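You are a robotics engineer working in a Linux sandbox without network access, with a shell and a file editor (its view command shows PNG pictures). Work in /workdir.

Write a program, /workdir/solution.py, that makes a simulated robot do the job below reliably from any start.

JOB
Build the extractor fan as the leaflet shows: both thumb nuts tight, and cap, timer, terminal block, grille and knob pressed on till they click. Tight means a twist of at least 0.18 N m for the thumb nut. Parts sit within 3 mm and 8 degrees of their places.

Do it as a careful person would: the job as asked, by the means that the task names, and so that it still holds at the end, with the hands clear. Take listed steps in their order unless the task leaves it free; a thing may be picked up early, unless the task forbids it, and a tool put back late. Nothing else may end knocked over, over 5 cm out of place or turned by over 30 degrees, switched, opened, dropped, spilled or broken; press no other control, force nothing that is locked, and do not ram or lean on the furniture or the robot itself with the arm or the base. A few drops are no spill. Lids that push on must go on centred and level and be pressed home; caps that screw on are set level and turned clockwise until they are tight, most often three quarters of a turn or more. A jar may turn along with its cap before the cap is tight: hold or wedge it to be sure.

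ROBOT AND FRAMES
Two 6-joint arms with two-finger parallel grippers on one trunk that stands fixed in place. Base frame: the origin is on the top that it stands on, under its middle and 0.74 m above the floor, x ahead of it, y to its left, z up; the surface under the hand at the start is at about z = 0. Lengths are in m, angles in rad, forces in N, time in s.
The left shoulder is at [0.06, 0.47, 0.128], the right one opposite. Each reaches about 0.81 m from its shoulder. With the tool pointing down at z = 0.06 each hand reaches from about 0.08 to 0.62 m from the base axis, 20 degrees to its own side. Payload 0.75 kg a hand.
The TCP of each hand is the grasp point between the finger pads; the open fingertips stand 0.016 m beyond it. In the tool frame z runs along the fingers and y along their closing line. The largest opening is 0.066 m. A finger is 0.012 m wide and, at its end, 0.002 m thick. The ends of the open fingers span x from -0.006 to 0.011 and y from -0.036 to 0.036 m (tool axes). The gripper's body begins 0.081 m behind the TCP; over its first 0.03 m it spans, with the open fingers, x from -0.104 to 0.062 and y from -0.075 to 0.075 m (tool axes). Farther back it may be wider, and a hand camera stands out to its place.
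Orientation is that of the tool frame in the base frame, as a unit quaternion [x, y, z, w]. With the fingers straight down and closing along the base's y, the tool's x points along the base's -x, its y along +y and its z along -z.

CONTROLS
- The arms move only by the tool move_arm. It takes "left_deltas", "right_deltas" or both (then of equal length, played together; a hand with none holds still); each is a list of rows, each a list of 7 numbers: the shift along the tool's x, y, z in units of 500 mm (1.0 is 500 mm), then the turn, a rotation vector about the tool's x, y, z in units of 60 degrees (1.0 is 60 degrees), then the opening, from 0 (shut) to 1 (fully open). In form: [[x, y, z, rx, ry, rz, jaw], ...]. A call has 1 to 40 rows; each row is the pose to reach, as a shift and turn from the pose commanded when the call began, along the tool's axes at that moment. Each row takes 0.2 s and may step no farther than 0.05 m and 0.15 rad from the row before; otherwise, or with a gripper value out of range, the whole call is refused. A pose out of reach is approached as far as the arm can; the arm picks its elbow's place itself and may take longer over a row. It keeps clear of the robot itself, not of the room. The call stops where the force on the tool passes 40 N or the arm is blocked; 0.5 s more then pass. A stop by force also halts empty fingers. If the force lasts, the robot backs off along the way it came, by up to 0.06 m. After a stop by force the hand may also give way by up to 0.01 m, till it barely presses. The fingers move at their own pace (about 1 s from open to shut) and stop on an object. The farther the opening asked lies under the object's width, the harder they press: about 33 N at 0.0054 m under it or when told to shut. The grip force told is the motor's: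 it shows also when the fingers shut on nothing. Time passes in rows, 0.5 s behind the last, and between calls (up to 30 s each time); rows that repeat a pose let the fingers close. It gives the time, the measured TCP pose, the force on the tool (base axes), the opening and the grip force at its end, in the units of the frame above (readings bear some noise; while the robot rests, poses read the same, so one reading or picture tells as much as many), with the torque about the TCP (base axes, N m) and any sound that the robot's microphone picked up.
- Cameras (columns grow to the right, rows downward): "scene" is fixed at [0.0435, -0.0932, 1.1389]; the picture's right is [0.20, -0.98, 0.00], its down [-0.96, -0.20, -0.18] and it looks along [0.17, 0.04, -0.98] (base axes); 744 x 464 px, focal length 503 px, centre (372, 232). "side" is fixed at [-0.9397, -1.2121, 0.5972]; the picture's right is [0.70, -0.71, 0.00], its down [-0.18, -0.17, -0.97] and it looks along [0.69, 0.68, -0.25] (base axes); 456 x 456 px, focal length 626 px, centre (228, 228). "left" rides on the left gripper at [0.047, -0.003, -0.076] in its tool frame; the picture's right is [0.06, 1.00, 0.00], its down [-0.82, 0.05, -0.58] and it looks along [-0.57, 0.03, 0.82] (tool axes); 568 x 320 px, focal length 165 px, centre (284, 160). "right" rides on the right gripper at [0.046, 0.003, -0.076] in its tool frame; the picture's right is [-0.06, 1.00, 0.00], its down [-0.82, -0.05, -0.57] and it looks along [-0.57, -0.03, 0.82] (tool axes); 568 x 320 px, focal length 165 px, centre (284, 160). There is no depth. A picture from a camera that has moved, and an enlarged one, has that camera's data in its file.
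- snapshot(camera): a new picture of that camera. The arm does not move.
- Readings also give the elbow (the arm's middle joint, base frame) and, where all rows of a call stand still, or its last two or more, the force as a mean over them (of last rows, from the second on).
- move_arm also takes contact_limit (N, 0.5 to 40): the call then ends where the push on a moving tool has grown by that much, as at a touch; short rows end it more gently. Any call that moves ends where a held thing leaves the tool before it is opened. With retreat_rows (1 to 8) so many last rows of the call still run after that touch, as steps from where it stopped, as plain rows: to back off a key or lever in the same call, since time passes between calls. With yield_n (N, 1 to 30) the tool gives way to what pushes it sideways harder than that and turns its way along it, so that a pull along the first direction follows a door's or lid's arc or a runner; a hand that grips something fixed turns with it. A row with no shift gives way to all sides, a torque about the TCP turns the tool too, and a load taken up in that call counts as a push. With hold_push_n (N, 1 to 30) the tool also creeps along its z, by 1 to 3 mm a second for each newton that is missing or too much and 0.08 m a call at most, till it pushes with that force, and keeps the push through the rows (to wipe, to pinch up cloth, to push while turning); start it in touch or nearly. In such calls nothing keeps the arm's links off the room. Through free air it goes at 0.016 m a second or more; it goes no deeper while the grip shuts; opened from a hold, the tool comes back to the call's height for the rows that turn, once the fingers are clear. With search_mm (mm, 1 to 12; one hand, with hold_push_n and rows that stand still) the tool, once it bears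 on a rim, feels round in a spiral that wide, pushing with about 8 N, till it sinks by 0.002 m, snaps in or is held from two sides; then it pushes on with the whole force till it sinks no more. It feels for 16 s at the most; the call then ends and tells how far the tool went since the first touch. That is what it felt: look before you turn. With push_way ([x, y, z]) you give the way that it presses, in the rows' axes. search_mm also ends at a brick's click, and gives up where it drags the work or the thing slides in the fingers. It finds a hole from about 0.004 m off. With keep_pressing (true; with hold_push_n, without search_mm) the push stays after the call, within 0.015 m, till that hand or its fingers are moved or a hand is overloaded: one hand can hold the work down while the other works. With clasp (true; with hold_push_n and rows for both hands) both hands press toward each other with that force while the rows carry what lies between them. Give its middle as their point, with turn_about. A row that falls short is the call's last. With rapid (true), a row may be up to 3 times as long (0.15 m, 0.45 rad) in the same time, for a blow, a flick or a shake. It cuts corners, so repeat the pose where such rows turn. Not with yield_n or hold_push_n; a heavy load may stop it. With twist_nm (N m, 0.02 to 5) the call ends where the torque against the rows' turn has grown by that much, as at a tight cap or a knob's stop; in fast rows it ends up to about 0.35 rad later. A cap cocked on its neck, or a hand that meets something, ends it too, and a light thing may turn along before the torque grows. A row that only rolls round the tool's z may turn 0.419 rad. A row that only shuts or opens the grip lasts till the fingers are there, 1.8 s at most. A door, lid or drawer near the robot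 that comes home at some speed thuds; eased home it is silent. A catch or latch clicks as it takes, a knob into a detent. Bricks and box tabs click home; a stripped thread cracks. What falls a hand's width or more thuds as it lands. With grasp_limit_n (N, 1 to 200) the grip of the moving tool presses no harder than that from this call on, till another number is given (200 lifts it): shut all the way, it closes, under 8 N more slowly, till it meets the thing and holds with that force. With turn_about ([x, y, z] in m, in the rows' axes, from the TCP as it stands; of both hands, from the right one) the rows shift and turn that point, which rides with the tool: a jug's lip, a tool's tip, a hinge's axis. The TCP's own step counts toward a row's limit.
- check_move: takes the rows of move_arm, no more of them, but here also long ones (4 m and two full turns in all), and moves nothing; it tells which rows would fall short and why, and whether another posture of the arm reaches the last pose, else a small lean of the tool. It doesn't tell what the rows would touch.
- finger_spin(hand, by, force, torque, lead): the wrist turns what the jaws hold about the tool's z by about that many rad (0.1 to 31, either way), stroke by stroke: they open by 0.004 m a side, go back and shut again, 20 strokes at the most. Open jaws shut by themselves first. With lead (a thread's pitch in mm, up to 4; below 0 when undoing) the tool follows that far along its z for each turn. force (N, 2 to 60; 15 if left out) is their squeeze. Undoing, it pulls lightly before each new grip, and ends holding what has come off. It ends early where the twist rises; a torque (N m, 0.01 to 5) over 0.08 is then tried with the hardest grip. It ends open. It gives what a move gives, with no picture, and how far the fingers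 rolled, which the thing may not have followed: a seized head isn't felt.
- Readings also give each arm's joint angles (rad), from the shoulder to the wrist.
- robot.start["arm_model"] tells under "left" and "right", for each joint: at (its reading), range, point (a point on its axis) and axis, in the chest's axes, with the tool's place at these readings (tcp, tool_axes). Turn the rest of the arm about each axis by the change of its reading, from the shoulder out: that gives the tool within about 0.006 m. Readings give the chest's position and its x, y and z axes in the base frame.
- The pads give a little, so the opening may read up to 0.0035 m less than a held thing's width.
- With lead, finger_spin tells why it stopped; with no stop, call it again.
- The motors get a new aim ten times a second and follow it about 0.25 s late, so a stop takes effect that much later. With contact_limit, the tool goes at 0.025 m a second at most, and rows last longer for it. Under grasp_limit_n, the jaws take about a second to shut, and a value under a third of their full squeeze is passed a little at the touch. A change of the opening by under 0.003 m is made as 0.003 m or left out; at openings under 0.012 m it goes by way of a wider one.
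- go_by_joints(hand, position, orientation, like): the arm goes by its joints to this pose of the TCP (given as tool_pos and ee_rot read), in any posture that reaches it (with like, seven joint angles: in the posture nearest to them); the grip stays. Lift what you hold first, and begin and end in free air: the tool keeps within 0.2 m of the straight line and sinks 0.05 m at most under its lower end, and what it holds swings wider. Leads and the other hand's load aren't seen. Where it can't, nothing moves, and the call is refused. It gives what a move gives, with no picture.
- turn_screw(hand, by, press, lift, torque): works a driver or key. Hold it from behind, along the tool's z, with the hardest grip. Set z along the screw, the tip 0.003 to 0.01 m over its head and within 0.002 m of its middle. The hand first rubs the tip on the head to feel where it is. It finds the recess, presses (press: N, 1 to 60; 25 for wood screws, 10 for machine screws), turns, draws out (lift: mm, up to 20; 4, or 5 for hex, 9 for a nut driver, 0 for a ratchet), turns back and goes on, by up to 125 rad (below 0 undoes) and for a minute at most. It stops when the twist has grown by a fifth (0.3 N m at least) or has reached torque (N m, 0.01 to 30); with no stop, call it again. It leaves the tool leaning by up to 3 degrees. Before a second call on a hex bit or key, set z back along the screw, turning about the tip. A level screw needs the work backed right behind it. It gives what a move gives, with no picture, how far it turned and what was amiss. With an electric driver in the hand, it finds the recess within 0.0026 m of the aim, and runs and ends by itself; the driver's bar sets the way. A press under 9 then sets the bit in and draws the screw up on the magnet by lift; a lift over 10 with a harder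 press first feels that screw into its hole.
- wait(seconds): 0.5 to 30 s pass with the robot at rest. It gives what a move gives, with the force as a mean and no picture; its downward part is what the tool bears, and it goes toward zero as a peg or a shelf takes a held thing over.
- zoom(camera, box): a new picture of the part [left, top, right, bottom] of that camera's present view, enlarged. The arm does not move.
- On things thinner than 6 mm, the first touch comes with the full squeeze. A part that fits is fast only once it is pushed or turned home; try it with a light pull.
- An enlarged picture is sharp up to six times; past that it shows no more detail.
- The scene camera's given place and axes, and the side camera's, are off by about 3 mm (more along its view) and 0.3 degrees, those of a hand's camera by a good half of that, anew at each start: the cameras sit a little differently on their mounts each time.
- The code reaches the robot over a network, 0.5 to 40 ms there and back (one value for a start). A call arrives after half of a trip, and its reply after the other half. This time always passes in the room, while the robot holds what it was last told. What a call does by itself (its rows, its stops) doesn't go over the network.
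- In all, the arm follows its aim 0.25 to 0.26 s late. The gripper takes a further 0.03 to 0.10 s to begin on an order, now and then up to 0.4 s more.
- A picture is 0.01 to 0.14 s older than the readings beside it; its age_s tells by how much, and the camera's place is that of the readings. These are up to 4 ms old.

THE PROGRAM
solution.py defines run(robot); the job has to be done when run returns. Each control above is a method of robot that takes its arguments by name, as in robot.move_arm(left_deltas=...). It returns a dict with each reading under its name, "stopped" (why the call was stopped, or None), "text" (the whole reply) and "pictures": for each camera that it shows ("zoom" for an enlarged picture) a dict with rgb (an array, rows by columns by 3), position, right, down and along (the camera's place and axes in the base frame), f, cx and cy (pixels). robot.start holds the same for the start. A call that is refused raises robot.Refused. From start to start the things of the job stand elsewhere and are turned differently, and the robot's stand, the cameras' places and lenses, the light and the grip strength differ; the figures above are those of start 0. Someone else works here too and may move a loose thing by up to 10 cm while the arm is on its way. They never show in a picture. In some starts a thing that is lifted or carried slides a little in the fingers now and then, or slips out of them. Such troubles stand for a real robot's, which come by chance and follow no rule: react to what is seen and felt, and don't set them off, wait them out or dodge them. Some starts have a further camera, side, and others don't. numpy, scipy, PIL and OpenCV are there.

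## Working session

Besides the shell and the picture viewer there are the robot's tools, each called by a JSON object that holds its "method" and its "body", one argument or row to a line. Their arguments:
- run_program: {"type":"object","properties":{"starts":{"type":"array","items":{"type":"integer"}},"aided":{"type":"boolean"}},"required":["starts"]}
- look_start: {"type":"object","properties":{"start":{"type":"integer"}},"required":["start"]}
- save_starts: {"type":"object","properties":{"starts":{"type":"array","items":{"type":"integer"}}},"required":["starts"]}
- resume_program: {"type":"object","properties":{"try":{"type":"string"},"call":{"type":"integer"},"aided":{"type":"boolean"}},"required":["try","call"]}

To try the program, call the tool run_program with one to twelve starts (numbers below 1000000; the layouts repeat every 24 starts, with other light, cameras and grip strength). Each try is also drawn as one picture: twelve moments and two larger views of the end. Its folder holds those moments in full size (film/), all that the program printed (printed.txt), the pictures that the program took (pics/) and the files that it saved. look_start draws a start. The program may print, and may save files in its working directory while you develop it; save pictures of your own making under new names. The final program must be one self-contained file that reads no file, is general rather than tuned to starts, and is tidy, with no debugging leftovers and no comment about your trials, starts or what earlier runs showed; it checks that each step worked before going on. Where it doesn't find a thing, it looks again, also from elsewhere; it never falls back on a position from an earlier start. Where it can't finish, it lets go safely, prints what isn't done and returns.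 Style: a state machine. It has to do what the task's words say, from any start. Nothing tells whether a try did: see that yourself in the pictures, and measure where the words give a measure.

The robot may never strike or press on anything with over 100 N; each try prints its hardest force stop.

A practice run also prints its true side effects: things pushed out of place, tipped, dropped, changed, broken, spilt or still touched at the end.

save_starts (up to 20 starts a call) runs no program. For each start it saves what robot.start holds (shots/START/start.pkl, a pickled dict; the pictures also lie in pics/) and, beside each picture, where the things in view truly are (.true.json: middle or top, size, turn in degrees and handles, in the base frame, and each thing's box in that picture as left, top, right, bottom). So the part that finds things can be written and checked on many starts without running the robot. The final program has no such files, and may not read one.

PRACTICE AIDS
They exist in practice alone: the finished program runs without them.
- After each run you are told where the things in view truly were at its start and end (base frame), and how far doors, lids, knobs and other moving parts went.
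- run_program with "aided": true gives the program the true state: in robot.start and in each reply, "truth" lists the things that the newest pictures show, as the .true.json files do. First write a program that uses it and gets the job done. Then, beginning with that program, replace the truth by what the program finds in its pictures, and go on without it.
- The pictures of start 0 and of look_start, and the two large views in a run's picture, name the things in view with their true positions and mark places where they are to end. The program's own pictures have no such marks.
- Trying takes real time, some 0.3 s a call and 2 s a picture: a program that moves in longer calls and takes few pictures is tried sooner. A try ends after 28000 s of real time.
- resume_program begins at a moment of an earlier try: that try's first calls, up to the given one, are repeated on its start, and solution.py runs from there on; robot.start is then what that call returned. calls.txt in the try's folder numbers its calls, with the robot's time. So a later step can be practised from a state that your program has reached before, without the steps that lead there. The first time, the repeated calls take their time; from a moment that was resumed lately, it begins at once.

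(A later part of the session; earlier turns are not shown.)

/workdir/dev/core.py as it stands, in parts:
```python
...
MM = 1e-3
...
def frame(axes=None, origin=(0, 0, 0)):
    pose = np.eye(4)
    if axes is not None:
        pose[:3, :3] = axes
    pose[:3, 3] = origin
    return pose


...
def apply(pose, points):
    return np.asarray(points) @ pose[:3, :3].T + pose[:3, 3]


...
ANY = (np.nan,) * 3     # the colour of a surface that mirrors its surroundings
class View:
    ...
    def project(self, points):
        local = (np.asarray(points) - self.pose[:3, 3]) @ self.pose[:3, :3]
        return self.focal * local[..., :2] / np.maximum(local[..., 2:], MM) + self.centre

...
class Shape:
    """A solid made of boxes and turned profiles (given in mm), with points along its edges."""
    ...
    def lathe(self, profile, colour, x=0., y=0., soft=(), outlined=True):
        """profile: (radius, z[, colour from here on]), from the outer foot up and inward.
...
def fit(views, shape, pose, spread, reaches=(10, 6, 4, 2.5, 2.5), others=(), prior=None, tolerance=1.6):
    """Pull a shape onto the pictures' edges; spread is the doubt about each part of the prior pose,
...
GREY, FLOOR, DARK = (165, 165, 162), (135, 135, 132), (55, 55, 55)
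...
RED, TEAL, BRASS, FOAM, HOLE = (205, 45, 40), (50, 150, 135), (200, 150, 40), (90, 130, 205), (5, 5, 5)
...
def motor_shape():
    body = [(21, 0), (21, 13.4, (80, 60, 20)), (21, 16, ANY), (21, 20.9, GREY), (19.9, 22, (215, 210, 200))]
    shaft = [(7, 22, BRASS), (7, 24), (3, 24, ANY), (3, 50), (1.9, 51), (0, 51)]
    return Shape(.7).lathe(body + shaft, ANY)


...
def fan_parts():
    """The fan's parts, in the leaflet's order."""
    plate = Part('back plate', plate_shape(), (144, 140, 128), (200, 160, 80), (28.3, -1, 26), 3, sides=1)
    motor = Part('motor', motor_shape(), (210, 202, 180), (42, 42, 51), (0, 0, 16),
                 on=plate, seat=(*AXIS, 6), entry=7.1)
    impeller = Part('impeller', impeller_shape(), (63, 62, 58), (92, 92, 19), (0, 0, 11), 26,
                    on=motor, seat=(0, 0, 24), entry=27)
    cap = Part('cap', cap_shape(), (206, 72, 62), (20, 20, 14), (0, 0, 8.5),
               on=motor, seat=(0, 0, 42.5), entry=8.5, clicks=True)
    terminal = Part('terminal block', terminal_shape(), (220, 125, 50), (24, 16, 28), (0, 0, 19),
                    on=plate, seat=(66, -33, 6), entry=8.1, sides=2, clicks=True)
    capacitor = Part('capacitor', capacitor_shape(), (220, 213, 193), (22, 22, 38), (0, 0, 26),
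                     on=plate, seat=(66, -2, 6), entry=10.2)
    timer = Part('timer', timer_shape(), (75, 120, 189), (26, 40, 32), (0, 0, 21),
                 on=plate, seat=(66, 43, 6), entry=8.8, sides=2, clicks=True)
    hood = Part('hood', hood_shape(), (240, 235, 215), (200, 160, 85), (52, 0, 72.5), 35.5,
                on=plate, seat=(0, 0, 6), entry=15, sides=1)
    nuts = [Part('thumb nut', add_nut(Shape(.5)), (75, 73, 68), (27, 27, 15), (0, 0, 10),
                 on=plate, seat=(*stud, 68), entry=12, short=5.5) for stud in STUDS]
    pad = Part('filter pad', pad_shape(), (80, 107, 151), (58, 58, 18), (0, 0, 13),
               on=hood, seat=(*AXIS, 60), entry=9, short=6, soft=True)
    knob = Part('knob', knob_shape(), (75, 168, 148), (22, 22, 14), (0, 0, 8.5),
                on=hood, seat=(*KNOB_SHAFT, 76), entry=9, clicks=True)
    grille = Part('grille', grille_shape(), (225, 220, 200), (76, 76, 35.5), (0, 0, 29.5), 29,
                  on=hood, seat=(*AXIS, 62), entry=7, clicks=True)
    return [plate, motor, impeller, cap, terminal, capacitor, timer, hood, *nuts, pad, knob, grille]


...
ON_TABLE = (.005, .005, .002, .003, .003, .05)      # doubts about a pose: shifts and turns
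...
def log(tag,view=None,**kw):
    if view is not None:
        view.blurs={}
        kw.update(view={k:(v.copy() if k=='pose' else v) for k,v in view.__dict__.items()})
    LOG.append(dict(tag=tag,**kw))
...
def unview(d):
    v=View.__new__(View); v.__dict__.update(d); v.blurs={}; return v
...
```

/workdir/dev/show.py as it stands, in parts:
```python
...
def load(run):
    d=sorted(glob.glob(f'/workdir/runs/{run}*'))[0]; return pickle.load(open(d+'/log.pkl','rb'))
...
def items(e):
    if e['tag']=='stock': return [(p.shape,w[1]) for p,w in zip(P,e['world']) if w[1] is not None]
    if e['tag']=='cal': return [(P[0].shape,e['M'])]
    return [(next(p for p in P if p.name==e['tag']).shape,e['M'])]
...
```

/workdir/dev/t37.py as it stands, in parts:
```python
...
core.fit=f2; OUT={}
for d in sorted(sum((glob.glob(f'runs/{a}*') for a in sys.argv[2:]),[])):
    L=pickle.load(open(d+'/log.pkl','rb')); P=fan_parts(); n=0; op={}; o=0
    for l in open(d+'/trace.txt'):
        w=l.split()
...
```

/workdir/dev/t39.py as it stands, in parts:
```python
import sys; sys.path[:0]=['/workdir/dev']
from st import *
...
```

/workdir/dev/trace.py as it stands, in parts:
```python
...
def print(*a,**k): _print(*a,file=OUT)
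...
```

View /workdir/pics/show.png

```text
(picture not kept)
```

```bash
cd /workdir; cat src/b_vision.py
```

```text
# ---------------------------------------------------------------- fitting shapes to pictures

ANY = (np.nan,) * 3     # the colour of a surface that mirrors its surroundings


class View:
    """A picture and the pose of its camera."""

    def __init__(self, picture):
        self.rgb = picture['rgb']
        self.focal = picture['f']
        self.centre = np.array([picture['cx'], picture['cy']])
        axes = np.array([picture['right'], picture['down'], picture['along']]).T
        self.told = frame(Rotation.from_matrix(axes).as_matrix(), picture['position'])
        self.pose = self.told
        self.size = np.array(self.rgb.shape[1::-1])
        self.clear = np.ones(self.rgb.shape[:2], np.uint8)
        self.blurs = {}

    def blurred(self, sigma):
        if sigma not in self.blurs:
            self.blurs[sigma] = cv2.GaussianBlur(self.rgb.astype('f4'), (0, 0), sigma)
        return self.blurs[sigma]

    def project(self, points):
        local = (np.asarray(points) - self.pose[:3, 3]) @ self.pose[:3, :3]
        return self.focal * local[..., :2] / np.maximum(local[..., 2:], MM) + self.centre

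    def rays(self, pixels):
        flat = (np.asarray(pixels, float) - self.centre) / self.focal
        return np.concatenate([flat, np.ones_like(flat[..., :1])], -1) @ self.pose[:3, :3].T

    def at_height(self, pixels, height):
        rays, eye = self.rays(pixels), self.pose[:3, 3]
        return eye + rays * (height - eye[2]) / rays[..., 2:]

    def sample(self, pixels, sigma):
        grid = (pixels.reshape(len(pixels), -1, 2) - .5).astype('f4')
        values = cv2.remap(self.blurred(sigma), grid, None, cv2.INTER_LINEAR,
                           borderMode=cv2.BORDER_REPLICATE)
        return values.reshape(pixels.shape[:-1] + (3,))

    def shows(self, pixels):
        cell = np.floor(pixels).astype(int)
        good = ((cell > 2) & (cell < self.size - 3)).all(1)
        good[good] = self.clear[cell[good, 1], cell[good, 0]] > 0
        return good

    def cover(self, points, margin=0):
        """Mark the convex hull of these points as hidden."""
        hull = cv2.convexHull(np.clip(self.project(points), -2e4, 2e4).astype('i4'))
        cv2.fillConvexPoly(self.clear, hull, 0)
        if margin:
            cv2.polylines(self.clear, [hull], True, 0, 2 * margin)


class Shape:
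    """A solid made of boxes and turned profiles (given in mm), with points along its edges."""

    def __init__(self, spacing=1.):
        self.spacing = spacing
        self.boxes, self.cones = np.zeros((0, 11)), np.zeros((0, 10))
        self.points, self.tangents, self.soft = np.zeros((0, 3)), np.zeros((0, 3)), np.zeros(0, bool)

    def steps(self, length):
        count = max(2, int(length / self.spacing))
        return (np.arange(count) + .5) / count

    def add_edge(self, points, tangents, soft=False):
        self.points = np.vstack([self.points, points * MM])
        self.soft = np.r_[self.soft, [soft] * len(points)]
        self.tangents = np.vstack([self.tangents, np.broadcast_to(tangents, points.shape)])

    def line(self, a, b):
        self.add_edge(a + self.steps(norm(b - a))[:, None] * (b - a), (b - a) / norm(b - a))

    def circle(self, x, y, radius, z, soft):
        angle = self.steps(2 * np.pi * radius) * 2 * np.pi
        c, s = np.cos(angle), np.sin(angle)
        self.add_edge(np.c_[x + radius * c, y + radius * s, z + 0 * c], np.c_[-s, c, 0 * c], soft)

    def box(self, x, y, dx, dy, z0, z1, colour, yaw=0., edges='top foot sides'):
        """edges may name: top, ridge (the long edges of the top), foot, sides."""
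        sizes = np.array([x, y, (z0 + z1) / 2, dx / 2, dy / 2, (z1 - z0) / 2]) * MM
        self.boxes = np.vstack([self.boxes, [*sizes, np.cos(yaw), np.sin(yaw), *colour]])
        corners = [turn_z(yaw) @ [a * dx / 2, b * dy / 2, 0] + [x, y, 0]
                   for a, b in ((1, 1), (-1, 1), (-1, -1), (1, -1))]
        for k, (a, b) in enumerate(zip(corners, corners[1:] + corners)):
            if 'top' in edges or 'ridge' in edges and k % 2 == (dx < dy):
                self.line(a + z1 * UP, b + z1 * UP)
            if 'foot' in edges:
                self.line(a + z0 * UP, b + z0 * UP)
            if 'sides' in edges:
                self.line(a + z0 * UP, a + z1 * UP)
        return self

    def lathe(self, profile, colour, x=0., y=0., soft=(), outlined=True):
        """profile: (radius, z[, colour from here on]), from the outer foot up and inward.

        soft lists the corners of the profile that show only where they form the contour."""
        for a, b in zip(profile, profile[1:]):
            colour = a[2] if len(a) > 2 else colour
            sizes = np.array([x, y, *a[:2], *b[:2]]) * MM
            self.cones = np.vstack([self.cones, [*sizes, outlined, *colour]])
        for k, (radius, z, *_) in enumerate(profile):
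            if outlined and radius > 0:
                self.circle(x, y, radius, z, k in soft)
        return self

    def outline(self, eye):
        """Edge points and tangents, with the contours of the round sides as seen from eye."""
        points, tangents = [self.points], [self.tangents]
        for x, y, r0, z0, r1, z1, outlined in self.cones[:, :7]:
            if not outlined or z1 - z0 < 2 * MM:
                continue
            slope = (r1 - r0) / (z1 - z0)
            cosine = (r0 + slope * (eye[2] - z0)) / np.hypot(eye[0] - x, eye[1] - y)
            if abs(cosine) > .98:
                continue
            t = self.steps((z1 - z0) / MM)
            for sign in (-1, 1):
                angle = np.arctan2(eye[1] - y, eye[0] - x) + sign * np.arccos(cosine)
                c, s, radius = np.cos(angle), np.sin(angle), r0 + t * (r1 - r0)
                points.append(np.c_[x + radius * c, y + radius * s, z0 + t * (z1 - z0)])
                tangents.append(np.tile([slope * c, slope * s, 1], (len(t), 1)))
        return np.vstack(points), np.vstack(tangents)

    def distance(self, points):
        """How far each point is from the solid."""
        offset = points[:, None] - self.boxes[:, :3]
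        x, y, z, c, s = *offset.transpose(2, 0, 1), *self.boxes[:, 6:8].T
        beyond = np.abs(np.stack([c * x + s * y, c * y - s * x, z], -1)) - self.boxes[:, 3:6]
        x, y, r0, z0, r1, z1 = self.cones[:, :6].T
        radius = np.hypot(points[:, :1] - x, points[:, 1:2] - y)
        aside = np.maximum(np.minimum(r0, r1) - radius, radius - np.maximum(r0, r1))
        above = points[:, 2:] - np.maximum(z0, z1)
        return np.c_[norm(np.maximum(beyond, 0), axis=2),
                     np.hypot(np.maximum(aside, 0), np.maximum(above, 0))].min(1)

    def cast(self, eye, rays):
        """Depth, normal and colour of the first surface that each ray meets."""
        depth = np.full(len(rays), np.inf)
        normal, colour = np.zeros((len(rays), 3)), np.full((len(rays), 3), np.nan)
        with np.errstate(divide='ignore', invalid='ignore'):
            for solids, hit in ((self.boxes, hit_boxes), (self.cones, hit_cones)):
                if len(solids):
                    new_depth, new_normal, which = hit(solids, eye, rays)
                    nearer = new_depth < depth
                    depth[nearer], normal[nearer] = new_depth[nearer], new_normal[nearer]
                    colour[nearer] = solids[which[nearer], -3:]
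        return depth, normal, colour


class Squashed:
    """A shape pressed thinner along one axis."""

    def __init__(self, shape, axis, ratio):
        self.shape, self.points, self.soft = shape, shape.points, shape.soft
        self.squash = np.eye(3) - (1 - ratio) * np.outer(axis, axis)

    def outline(self, eye):
        return [vectors @ self.squash for vectors in self.shape.outline(eye @ inv(self.squash))]

    def cast(self, eye, rays):
        return self.shape.cast(eye @ inv(self.squash), rays @ inv(self.squash))


def hit_boxes(boxes, eye, rays):
    c, s = boxes[:, 6], boxes[:, 7]
    x, y, z = (eye - boxes[:, :3]).T
    dx, dy, dz = rays.T[..., None]
    start = np.array([c * x + s * y, c * y - s * x, z])[:, None]
    way = np.array([c * dx + s * dy, c * dy - s * dx, dz + 0 * c])
    middle, half = -start / way, boxes[:, 3:6].T[:, None] / np.abs(way)
    near = middle - half
    depth = near.max(0)
    depth[~((depth < (middle + half).min(0)) & (depth > 0))] = np.inf
    i, which = np.arange(len(rays)), depth.argmin(1)
    face = near[:, i, which].argmax(0)
    nx, ny, nz = np.eye(3)[face].T * -np.sign(way[face, i, which])
    c, s = c[which], s[which]
    return depth[i, which], np.c_[c * nx - s * ny, s * nx + c * ny, nz], which


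def hit_cones(cones, eye, rays):
    x, y, r0, z0, r1, z1 = cones[:, :6].T
    x, y = eye[0] - x, eye[1] - y
    dx, dy, dz = rays.T[..., None]
    flat = np.abs(z1 - z0) < 1e-7
    slope = np.where(flat, 0, (r1 - r0) / (z1 - z0))
    r = r0 + slope * (eye[2] - z0)
    a, b = dx * dx + dy * dy - (slope * dz) ** 2, x * dx + y * dy - r * slope * dz
    root = np.sqrt(b * b - a * (x * x + y * y - r * r))
    depth = np.where(flat, (z0 - eye[2]) / dz, (-b - np.sign(z1 - z0) * root) / a)
    x, y, z = x + depth * dx, y + depth * dy, eye[2] + depth * dz
    r = np.hypot(x, y)
    within = np.where(flat, (r - r0) * (r - r1), (z - z0) * (z - z1)) <= 0
    depth = np.where(within & (depth > 0), depth, np.inf)
    i, which = np.arange(len(rays)), depth.argmin(1)
    length = np.hypot(r1 - r0, z1 - z0)
    outward = ((z1 - z0) / length)[which] / r[i, which]
    normal = np.c_[x[i, which] * outward, y[i, which] * outward, ((r0 - r1) / length)[which]]
    return depth[i, which], normal, which


class Edges:
    """The edge points of a shape that a view shows, and the change of colour expected across them."""

    def __init__(self, view, shape, pose, others=(), limit=1400):
        self.view = view
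        eye = apply(inv(pose), view.pose[:3, 3])
        self.points, self.tangents = shape.outline(eye)
        self.index = np.arange(len(self.points))
        self.steps = np.zeros_like(self.points)
        ahead = (apply(pose, self.points) - view.pose[:3, 3]) @ view.pose[:3, 2]
        seen = np.flatnonzero(view.shows(view.project(apply(pose, self.points))) & (ahead > .01))
        if len(seen) > limit:
            seen = seen[np.linspace(0, len(seen) - 1, limit).astype(int)]
        self.keep(seen)
        if not len(seen):
            return
        ahead = ahead[seen]
        pixels, along, across = self.drawn(pose)
        beside = np.vstack([pixels + 1.2 * across, pixels - 1.2 * across])
        depth, normal, colour = shape.cast(eye, view.rays(beside) @ pose[:3, :3])
        colour *= .55 + .45 * np.clip(normal @ pose[2, :3], -.3, 1)[:, None]
        depth, step = depth.reshape(2, -1), colour[:len(seen)] - colour[len(seen):]
        slack = .5 * MM + 8 * ahead / view.focal
        with np.errstate(invalid='ignore', divide='ignore'):
            contour = ~(np.abs(depth[0] - depth[1]) < 2 * slack)
            faint = norm(step, axis=1) < 12
            self.steps = step / norm(step, axis=1)[:, None]
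        self.steps[faint] = np.nan
        curved = self.index >= len(shape.points)
        soft = np.r_[shape.soft, True][np.where(curved, -1, self.index)]
        good = (np.abs(depth.min(0) - ahead) < slack + 7 * MM * curved) & (contour | ~(faint | soft))
        beside = np.vstack([pixels + 3 * across, pixels - 3 * across])
        for other, place in others:
            depth = other.cast(apply(inv(place), view.pose[:3, 3]), view.rays(beside) @ place[:3, :3])[0]
            good &= depth.reshape(2, -1).min(0) > ahead - MM
        self.keep(good)

    def __len__(self):
        return len(self.points)

    def keep(self, which):
        self.points, self.tangents = self.points[which], self.tangents[which]
        self.steps, self.index = self.steps[which], self.index[which]

    def drawn(self, pose):
        """Pixels, with the directions along and across the edge."""
        pixels = self.view.project(apply(pose, self.points))
        along = self.view.project(apply(pose, self.points + .1 * MM * self.tangents)) - pixels
        along /= norm(along, axis=1)[:, None] + 1e-12
        return pixels, along, along[:, ::-1] * [1, -1]

    def contrast(self, a, b):
        """How well the colours on the two sides (point, place, rgb) agree with an edge."""
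        expected = ((a - b) * np.nan_to_num(self.steps)[:, None]).sum(-1)
        value = np.where(np.isnan(self.steps[:, :1]), .8 * norm(a - b, axis=-1), expected)
        return np.maximum(value, 0) / ((a + b).mean(-1) / 2 + 60)

    def match(self, pose, reach):
        """Look for the picture's edge within about reach pixels across each point."""
        pixels, along, self.across = self.drawn(pose)
        cell = max(1, round(reach / 6))
        count = int(np.ceil(reach / cell)) + 2
        offsets = np.arange(-count, count + 1) * float(cell)
        line = pixels[:, None] + offsets[:, None] * self.across[:, None]
        colour = sum(self.view.sample(line + k * along[:, None], .7 * cell) for k in (-2, 0, 2)) / 3
        value, offsets = self.contrast(colour[:, 2:], colour[:, :-2]), offsets[2:-2]
        before, peak, after = value[:, :-2], value[:, 1:-1], value[:, 2:]
        merit = (peak > before) * (peak >= after) * peak / (peak + .15) * np.exp(-.75 * (offsets / reach) ** 2)
        i, j = np.arange(len(self)), merit.argmax(1)
        before, peak, after = before[i, j], peak[i, j], after[i, j]
        fine = np.clip(.5 * (before - after) / np.minimum(before - 2 * peak + after, -1e-9), -.5, .5)
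        self.found = pixels + (offsets[j] + cell * fine)[:, None] * self.across
        self.washed_out = colour.min((1, 2)) > 240
        self.weight = (merit[i, j] > 0) * peak ** 2 / (peak ** 2 + .06 ** 2)

    def misfit(self, pose):
        """Distances to the matched edges in pixels, and how they depend on a change of pose."""
        view, world = self.view, apply(pose, self.points)
        local = apply(inv(view.pose), world)
        slope = np.c_[self.across, -(self.across * local[:, :2]).sum(1) / local[:, 2]]
        slope = slope * (view.focal / local[:, 2:]) @ view.pose[:3, :3].T
        distance = ((self.found - view.project(world)) * self.across).sum(1)
        return distance, np.c_[slope, np.cross(world - pose[:3, 3], slope)]


def fit(views, shape, pose, spread, reaches=(10, 6, 4, 2.5, 2.5), others=(), prior=None, tolerance=1.6):
    """Pull a shape onto the pictures' edges; spread is the doubt about each part of the prior pose,
    or a matrix whose columns are the changes that it may have undergone.

    Returns the pose, the share of its edges that were found, and its covariance."""
    prior = pose if prior is None else prior
    changes = np.diag(spread) if np.ndim(spread) == 1 else spread
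    stiffness = inv(changes @ changes.T)
    drawn_at = None
    for reach in reaches:
        if drawn_at is None or np.abs(between(drawn_at, pose) * [1, 1, 1, .05, .05, .05]).max() > MM:
            edges = [e for e in (Edges(view, shape, pose, others) for view in views) if len(e)]
            drawn_at = pose
        if sum(map(len, edges)) < 12:
            return prior, 0., inv(stiffness)
        for edge in edges:
            edge.match(pose, reach)
        strength = np.concatenate([edge.weight for edge in edges])
        for width in (.6, .35, .35, .35):
            distance, slope = (np.concatenate(x) for x in zip(*(edge.misfit(pose) for edge in edges)))
            agree = strength / (1 + (distance / (reach * width)) ** 2) ** 2
            weight = agree * min(1, 60 / max(agree.sum(), 1)) / max(1, reach / 4) ** 2
            normal = slope.T @ (slope * weight[:, None]) + stiffness
            pull = slope.T @ (weight * distance) + stiffness @ between(pose, prior)
            pose = moved(pose, np.linalg.solve(normal, pull))
    found = (strength / (1 + (distance / tolerance) ** 4)).sum()
    return pose, found / sum(len(edge) - .7 * edge.washed_out.sum() for edge in edges), inv(normal)


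def best_shift(view, shape, pose, reach, others=()):
    """Slide the shape's edges over the picture; returns the best score and its shift in pixels."""
    edges = Edges(view, shape, pose, others, 300)
    if len(edges) < 10:
        return 0., np.zeros(2)
    pixels, _, across = edges.drawn(pose)
    cell = max(1.5, reach / 14)
    ticks = np.arange(-int(reach / cell), int(reach / cell) + 1) * cell
    shifts = np.stack(np.meshgrid(ticks, ticks), -1).reshape(-1, 2)
    sides = [view.sample((pixels + sign * cell * across)[:, None] + shifts, round(.7 * cell, 1))
             for sign in (1, -1)]
    value = edges.contrast(*sides)
    score = (value / (value + .12)).mean(0)
    return score.max(), shifts[score.argmax()]


def shifted_in(view, pose, shift):
    """The pose swung about the camera, so that it moves by shift in the picture."""
    pixel = np.clip(view.project(pose[:3, 3]), 0, view.size)
    a, b = view.rays(pixel), view.rays(pixel + shift)
    swing, eye = turn(np.cross(a, b) / norm(a) / norm(b)), view.pose[:3, 3]
    return frame(swing, eye - swing @ eye) @ pose
```

```bash
cd /workdir; cat > dev/t40.py <<'E'
# collect views of standing parts whose true height is known; grip widths
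import sys; sys.path[:0]=['/workdir/dev']
import core, pickle, glob, cv2, re, numpy as np, collections
from core import *
OUT=[]; W=collections.defaultdict(list)
for d in sorted(sum((glob.glob(f'runs/{a}*') for a in sys.argv[1:]),[])):
    L=pickle.load(open(d+'/log.pkl','rb')); P=fan_parts(); state=None; seen=set()
    for l in open(d+'/trace.txt'):
        w=l.split()
        if l[0]=='[': state,pn=w[1],' '.join(w[2:-1])
        if w[:1]==['grip']: W[pn].append(round(float(w[1])*1e3,1))
        if w[:1] not in(['see'],['rec']): continue
        e=L[int(w[1])]; p=P[e['i']]
        if p.name in('back plate',) or state not in('check','pick','inspect') or p.name!=pn: continue
        if e['M'][2,2]<.97: continue
        Wd=e['world']
        if state=='check':
            on=Wd[P.index(p.on)][1]; z=apply(on,p.seat)[2]
            if 'nut' in p.name and e['M'][2,3]-z>.0035: continue
        else:
            z=None
            for n,pose,_ in Wd[-2:]:
                if pose is not None and (np.abs(apply(inv(pose),e['M'][:3,3])[:2])<[.125 if n[0]=='g' else .145,.125]).all(): z=.004
            z=z or 0.
            if e['M'][2,3]-z>.009 or norm((Wd[0][1]-e['M'])[:2,3])<.09: continue
        OUT.append(dict(run=d[5:],k=int(w[1]),state=state,name=p.name,z=z,e=e))
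pickle.dump(OUT,open('/tmp/z.pkl','wb'))
for n in dict.fromkeys(p.name for p in P[1:]):
    for s in('inspect','pick','check'):
        v=np.array([o['e']['M'][2,3]-o['z'] for o in OUT if o['name']==n and o['state']==s])*1e3
        if len(v): print('%-15s %-8s n=%3d'%(n,s,len(v)),np.percentile(v,[0,5,25,50,75,95,100]).round(1))
for k,v in W.items(): print(k,sorted(collections.Counter(np.round(v).astype(int).tolist()).items()))
E
python dev/t40.py 031 032 034
```

```text
motor           inspect  n= 31 [-4.6 -4.5 -4.2 -4.  -3.7 -3.2 -2.6]
motor           pick     n= 31 [-4.3 -4.  -3.3 -2.3  0.4  1.1  1.4]
motor           check    n= 37 [-4.7 -4.4 -0.1  0.4  0.6  1.4  3.6]
impeller        inspect  n= 30 [-0.1 -0.   0.4  0.9  1.1  1.7  1.8]
impeller        pick     n= 30 [-0.1  0.   0.4  0.8  1.1  1.7  1.9]
impeller        check    n= 28 [-0.3 -0.3 -0.1  0.1  0.2  0.3  0.3]
cap             inspect  n= 29 [0.3 0.6 1.  1.2 1.5 2.1 2.3]
cap             pick     n= 29 [0.2 0.3 0.7 0.8 1.  1.3 1.6]
cap             check    n= 28 [0.9 1.  1.2 1.4 1.7 2.  2.1]
terminal block  inspect  n= 32 [-1.4 -0.1  0.5  0.8  1.3  2.   2.8]
terminal block  pick     n= 28 [-0.9 -0.3  0.1  0.5  0.6  0.9  1. ]
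terminal block  check    n= 28 [-0.8 -0.6 -0.2  0.2  0.4  0.8  0.9]
capacitor       inspect  n= 29 [-1.2 -0.2  0.4  1.2  2.   2.8  3.4]
capacitor       pick     n= 28 [-0.6 -0.3  0.1  0.5  0.8  1.1  1.2]
capacitor       check    n= 29 [-0.8 -0.6 -0.5 -0.2 -0.1  1.7  5.8]
timer           inspect  n= 52 [-0.6 -0.1  0.3  0.7  0.9  1.4  1.9]
timer           pick     n= 27 [-0.7 -0.1  0.4  0.5  0.7  1.1  1.2]
timer           check    n= 27 [-1.3 -1.1 -0.7  0.2  0.8  1.5  1.7]
hood            inspect  n= 27 [0.  0.3 0.6 0.9 1.1 1.7 2.3]
hood            pick     n= 27 [-0.1  0.2  0.6  0.7  1.   1.5  1.6]
hood            check    n= 27 [-0.4 -0.3 -0.3 -0.   0.1  0.3  0.5]
thumb nut       inspect  n=101 [0.6 0.9 1.2 1.5 1.8 2.3 2.6]
thumb nut       pick     n=101 [-0.2 -0.   0.3  0.5  0.7  1.   1.4]
filter pad      inspect  n= 43 [-4.2 -3.4 -2.4 -1.4  0.2  0.7  1.3]
filter pad      pick     n= 43 [-2.1 -1.8 -0.7 -0.4  0.   0.4  0.7]
filter pad      check    n= 26 [0.6 0.8 1.  1.3 1.5 1.9 5.4]
knob            inspect  n= 24 [-0.2  0.2  0.9  1.2  1.4  1.6  1.9]
knob            pick     n= 24 [0.1 0.2 0.5 0.7 1.  1.1 2. ]
knob            check    n= 24 [0.3 0.6 0.9 1.1 1.3 1.5 1.7]
grille          inspect  n= 24 [0.2 0.6 0.9 1.2 1.4 1.7 1.8]
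grille          pick     n= 24 [0.3 0.6 0.9 1.2 1.4 1.5 1.6]
grille          check    n= 24 [-0.5 -0.2 -0.1  0.   0.1  0.2  0.3]
back plate [(2, 21), (3, 8)]
motor [(40, 1), (41, 35), (49, 6)]
impeller [(24, 12), (25, 16)]
cap [(19, 28)]
terminal block [(23, 65), (27, 2)]
capacitor [(20, 15), (21, 13)]
timer [(25, 27), (39, 20)]
hood [(35, 5), (36, 22)]
thumb nut [(25, 188), (26, 332)]
filter pad [(45, 1), (48, 2), (49, 4), (50, 8), (51, 7), (52, 22), (53, 2), (54, 1)]
knob [(21, 24)]
grille [(26, 21), (27, 3)]
```

```bash
cd /workdir; cat > dev/t41.py <<'E'
import sys; sys.path[:0]=['/workdir/dev']
import core, pickle, cv2, numpy as np
from core import *
def unpack(d):
    v=unview(dict(d)); v.rgb=cv2.imdecode(d['rgb'],1); v.clear=cv2.imdecode(d['clear'],0); return v
O=[o for o in pickle.load(open('/tmp/z.pkl','rb')) if o['name']=='motor']
for o in O: o['v']=unpack(o['e']['view'])
TOP=(215,210,200)
shaft = [(7, 22, BRASS), (7, 24), (3, 24, ANY), (3, 50), (1.9, 51), (0, 51)]
low=[(21, 0), (21, 13.4, (80, 60, 20)), (21, 16, ANY)]
def mk(body,drop=None,**k):
    s=Shape(.7).lathe(body+shaft,ANY,**k)
    if drop is not None:
        keep=np.abs(s.points[:,2]-drop*MM)>1e-6; s.points,s.tangents,s.soft=s.points[keep],s.tangents[keep],s.soft[keep]
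    return s
V={'now':motor_shape(),
 'drop 20.9':mk(low+[(21,20.9,GREY),(19.9,22,TOP)],20.9),
 'drop, dark':mk(low+[(21,20.9,DARK),(19.9,22,TOP)],20.9),
 'one 20':mk([(21,0),(21,13.4,(80,60,20)),(21,16,ANY),(20,22,TOP)]),
 'one 20.2':mk([(21,0),(21,13.4,(80,60,20)),(21,16,ANY),(20.2,22,TOP)]),
 'one 20.4':mk([(21,0),(21,13.4,(80,60,20)),(21,16,ANY),(20.4,22,TOP)]),
}
if __name__=='__main__':
  for n,s in V.items():
    print(n)
    for st in('inspect','pick','check'):
        r=[]
        for o in O:
            if o['state']!=st: continue
            M=o['e']['M']; eye=o['v'].pose[:3,3]; mid=apply(M,[0,0,.022])
            for dz in(-.002,.002):
                ray=mid-eye; g=frame(None,ray*(o['z']+dz-M[2,3])/ray[2])@M
                p,sc,_=fit([o['v']],s,g,ON_TABLE); r.append(((p[2,3]-o['z'])*1e3,sc))
        r=np.array(r); print('   %-8s'%st,np.percentile(r[:,0],[0,5,25,50,75,95,100]).round(1),np.percentile(r[:,1],[0,50]).round(2))
  ims=[]
  for o in O[::12]:
    v=o['v']; c=v.project(apply(o['e']['M'],[0,0,.02])); r=v.focal*.03/norm(v.pose[:3,3]-o['e']['M'][:3,3])*1.2
    ims.append(cv2.resize(cv2.getRectSubPix(v.rgb,(int(2*r),int(2*r)),tuple(map(float,c))),(400,400),interpolation=cv2.INTER_CUBIC))
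  cv2.imwrite('pics/show.png',np.vstack([np.hstack(ims[:4]),np.hstack(ims[4:8])])[...,::-1])
E
python dev/t41.py
```

```text
now
   inspect  [-5.5 -4.9 -4.5 -3.5 -2.5 -2.2  0.4] [0.77 0.8 ]
   pick     [-4.  -3.2  0.3  0.7  1.1  1.5  1.7] [0.62 0.77]
   check    [-4.4 -3.4  0.1  0.4  0.7  1.1  3.4] [0.62 0.77]
drop 20.9
   inspect  [-1.7  1.2  1.8  2.1  2.5  3.   3.4] [0.73 0.88]
   pick     [0.5 0.6 0.9 1.2 1.5 1.8 2. ] [0.76 0.87]
   check    [-0.   0.1  0.3  0.5  0.8  1.2  4.3] [0.65 0.82]
drop, dark
   inspect  [-1.7  1.2  1.8  2.1  2.5  3.   3.4] [0.74 0.88]
   pick     [0.5 0.6 0.9 1.2 1.5 1.8 2. ] [0.76 0.87]
   check    [-0.   0.1  0.3  0.5  0.8  1.2  4.3] [0.65 0.82]
one 20
   inspect  [-3.2 -3.  -2.3 -1.9 -1.3  1.2  2. ] [0.76 0.79]
   pick     [-0.   0.2  0.4  0.6  1.   1.3  1.4] [0.76 0.86]
   check    [-0.5 -0.4 -0.2  0.1  0.3  0.6  3.7] [0.71 0.82]
one 20.2
   inspect  [-3.7 -3.1 -2.2 -0.4  0.1  0.5  0.8] [0.79 0.82]
   pick     [-1.1 -0.9 -0.6 -0.3 -0.1  0.3  0.3] [0.78 0.86]
   check    [-1.7 -1.5 -1.3 -1.1 -0.8 -0.5  2.9] [0.75 0.84]
one 20.4
   inspect  [-3.3 -2.3 -2.  -1.5 -1.2 -0.7 -0.5] [0.82 0.86]
   pick     [-2.  -1.9 -1.6 -1.4 -1.  -0.7 -0.6] [0.79 0.86]
   check    [-2.9 -2.7 -2.4 -2.2 -1.9 -0.7  2.5] [0.72 0.83]
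```

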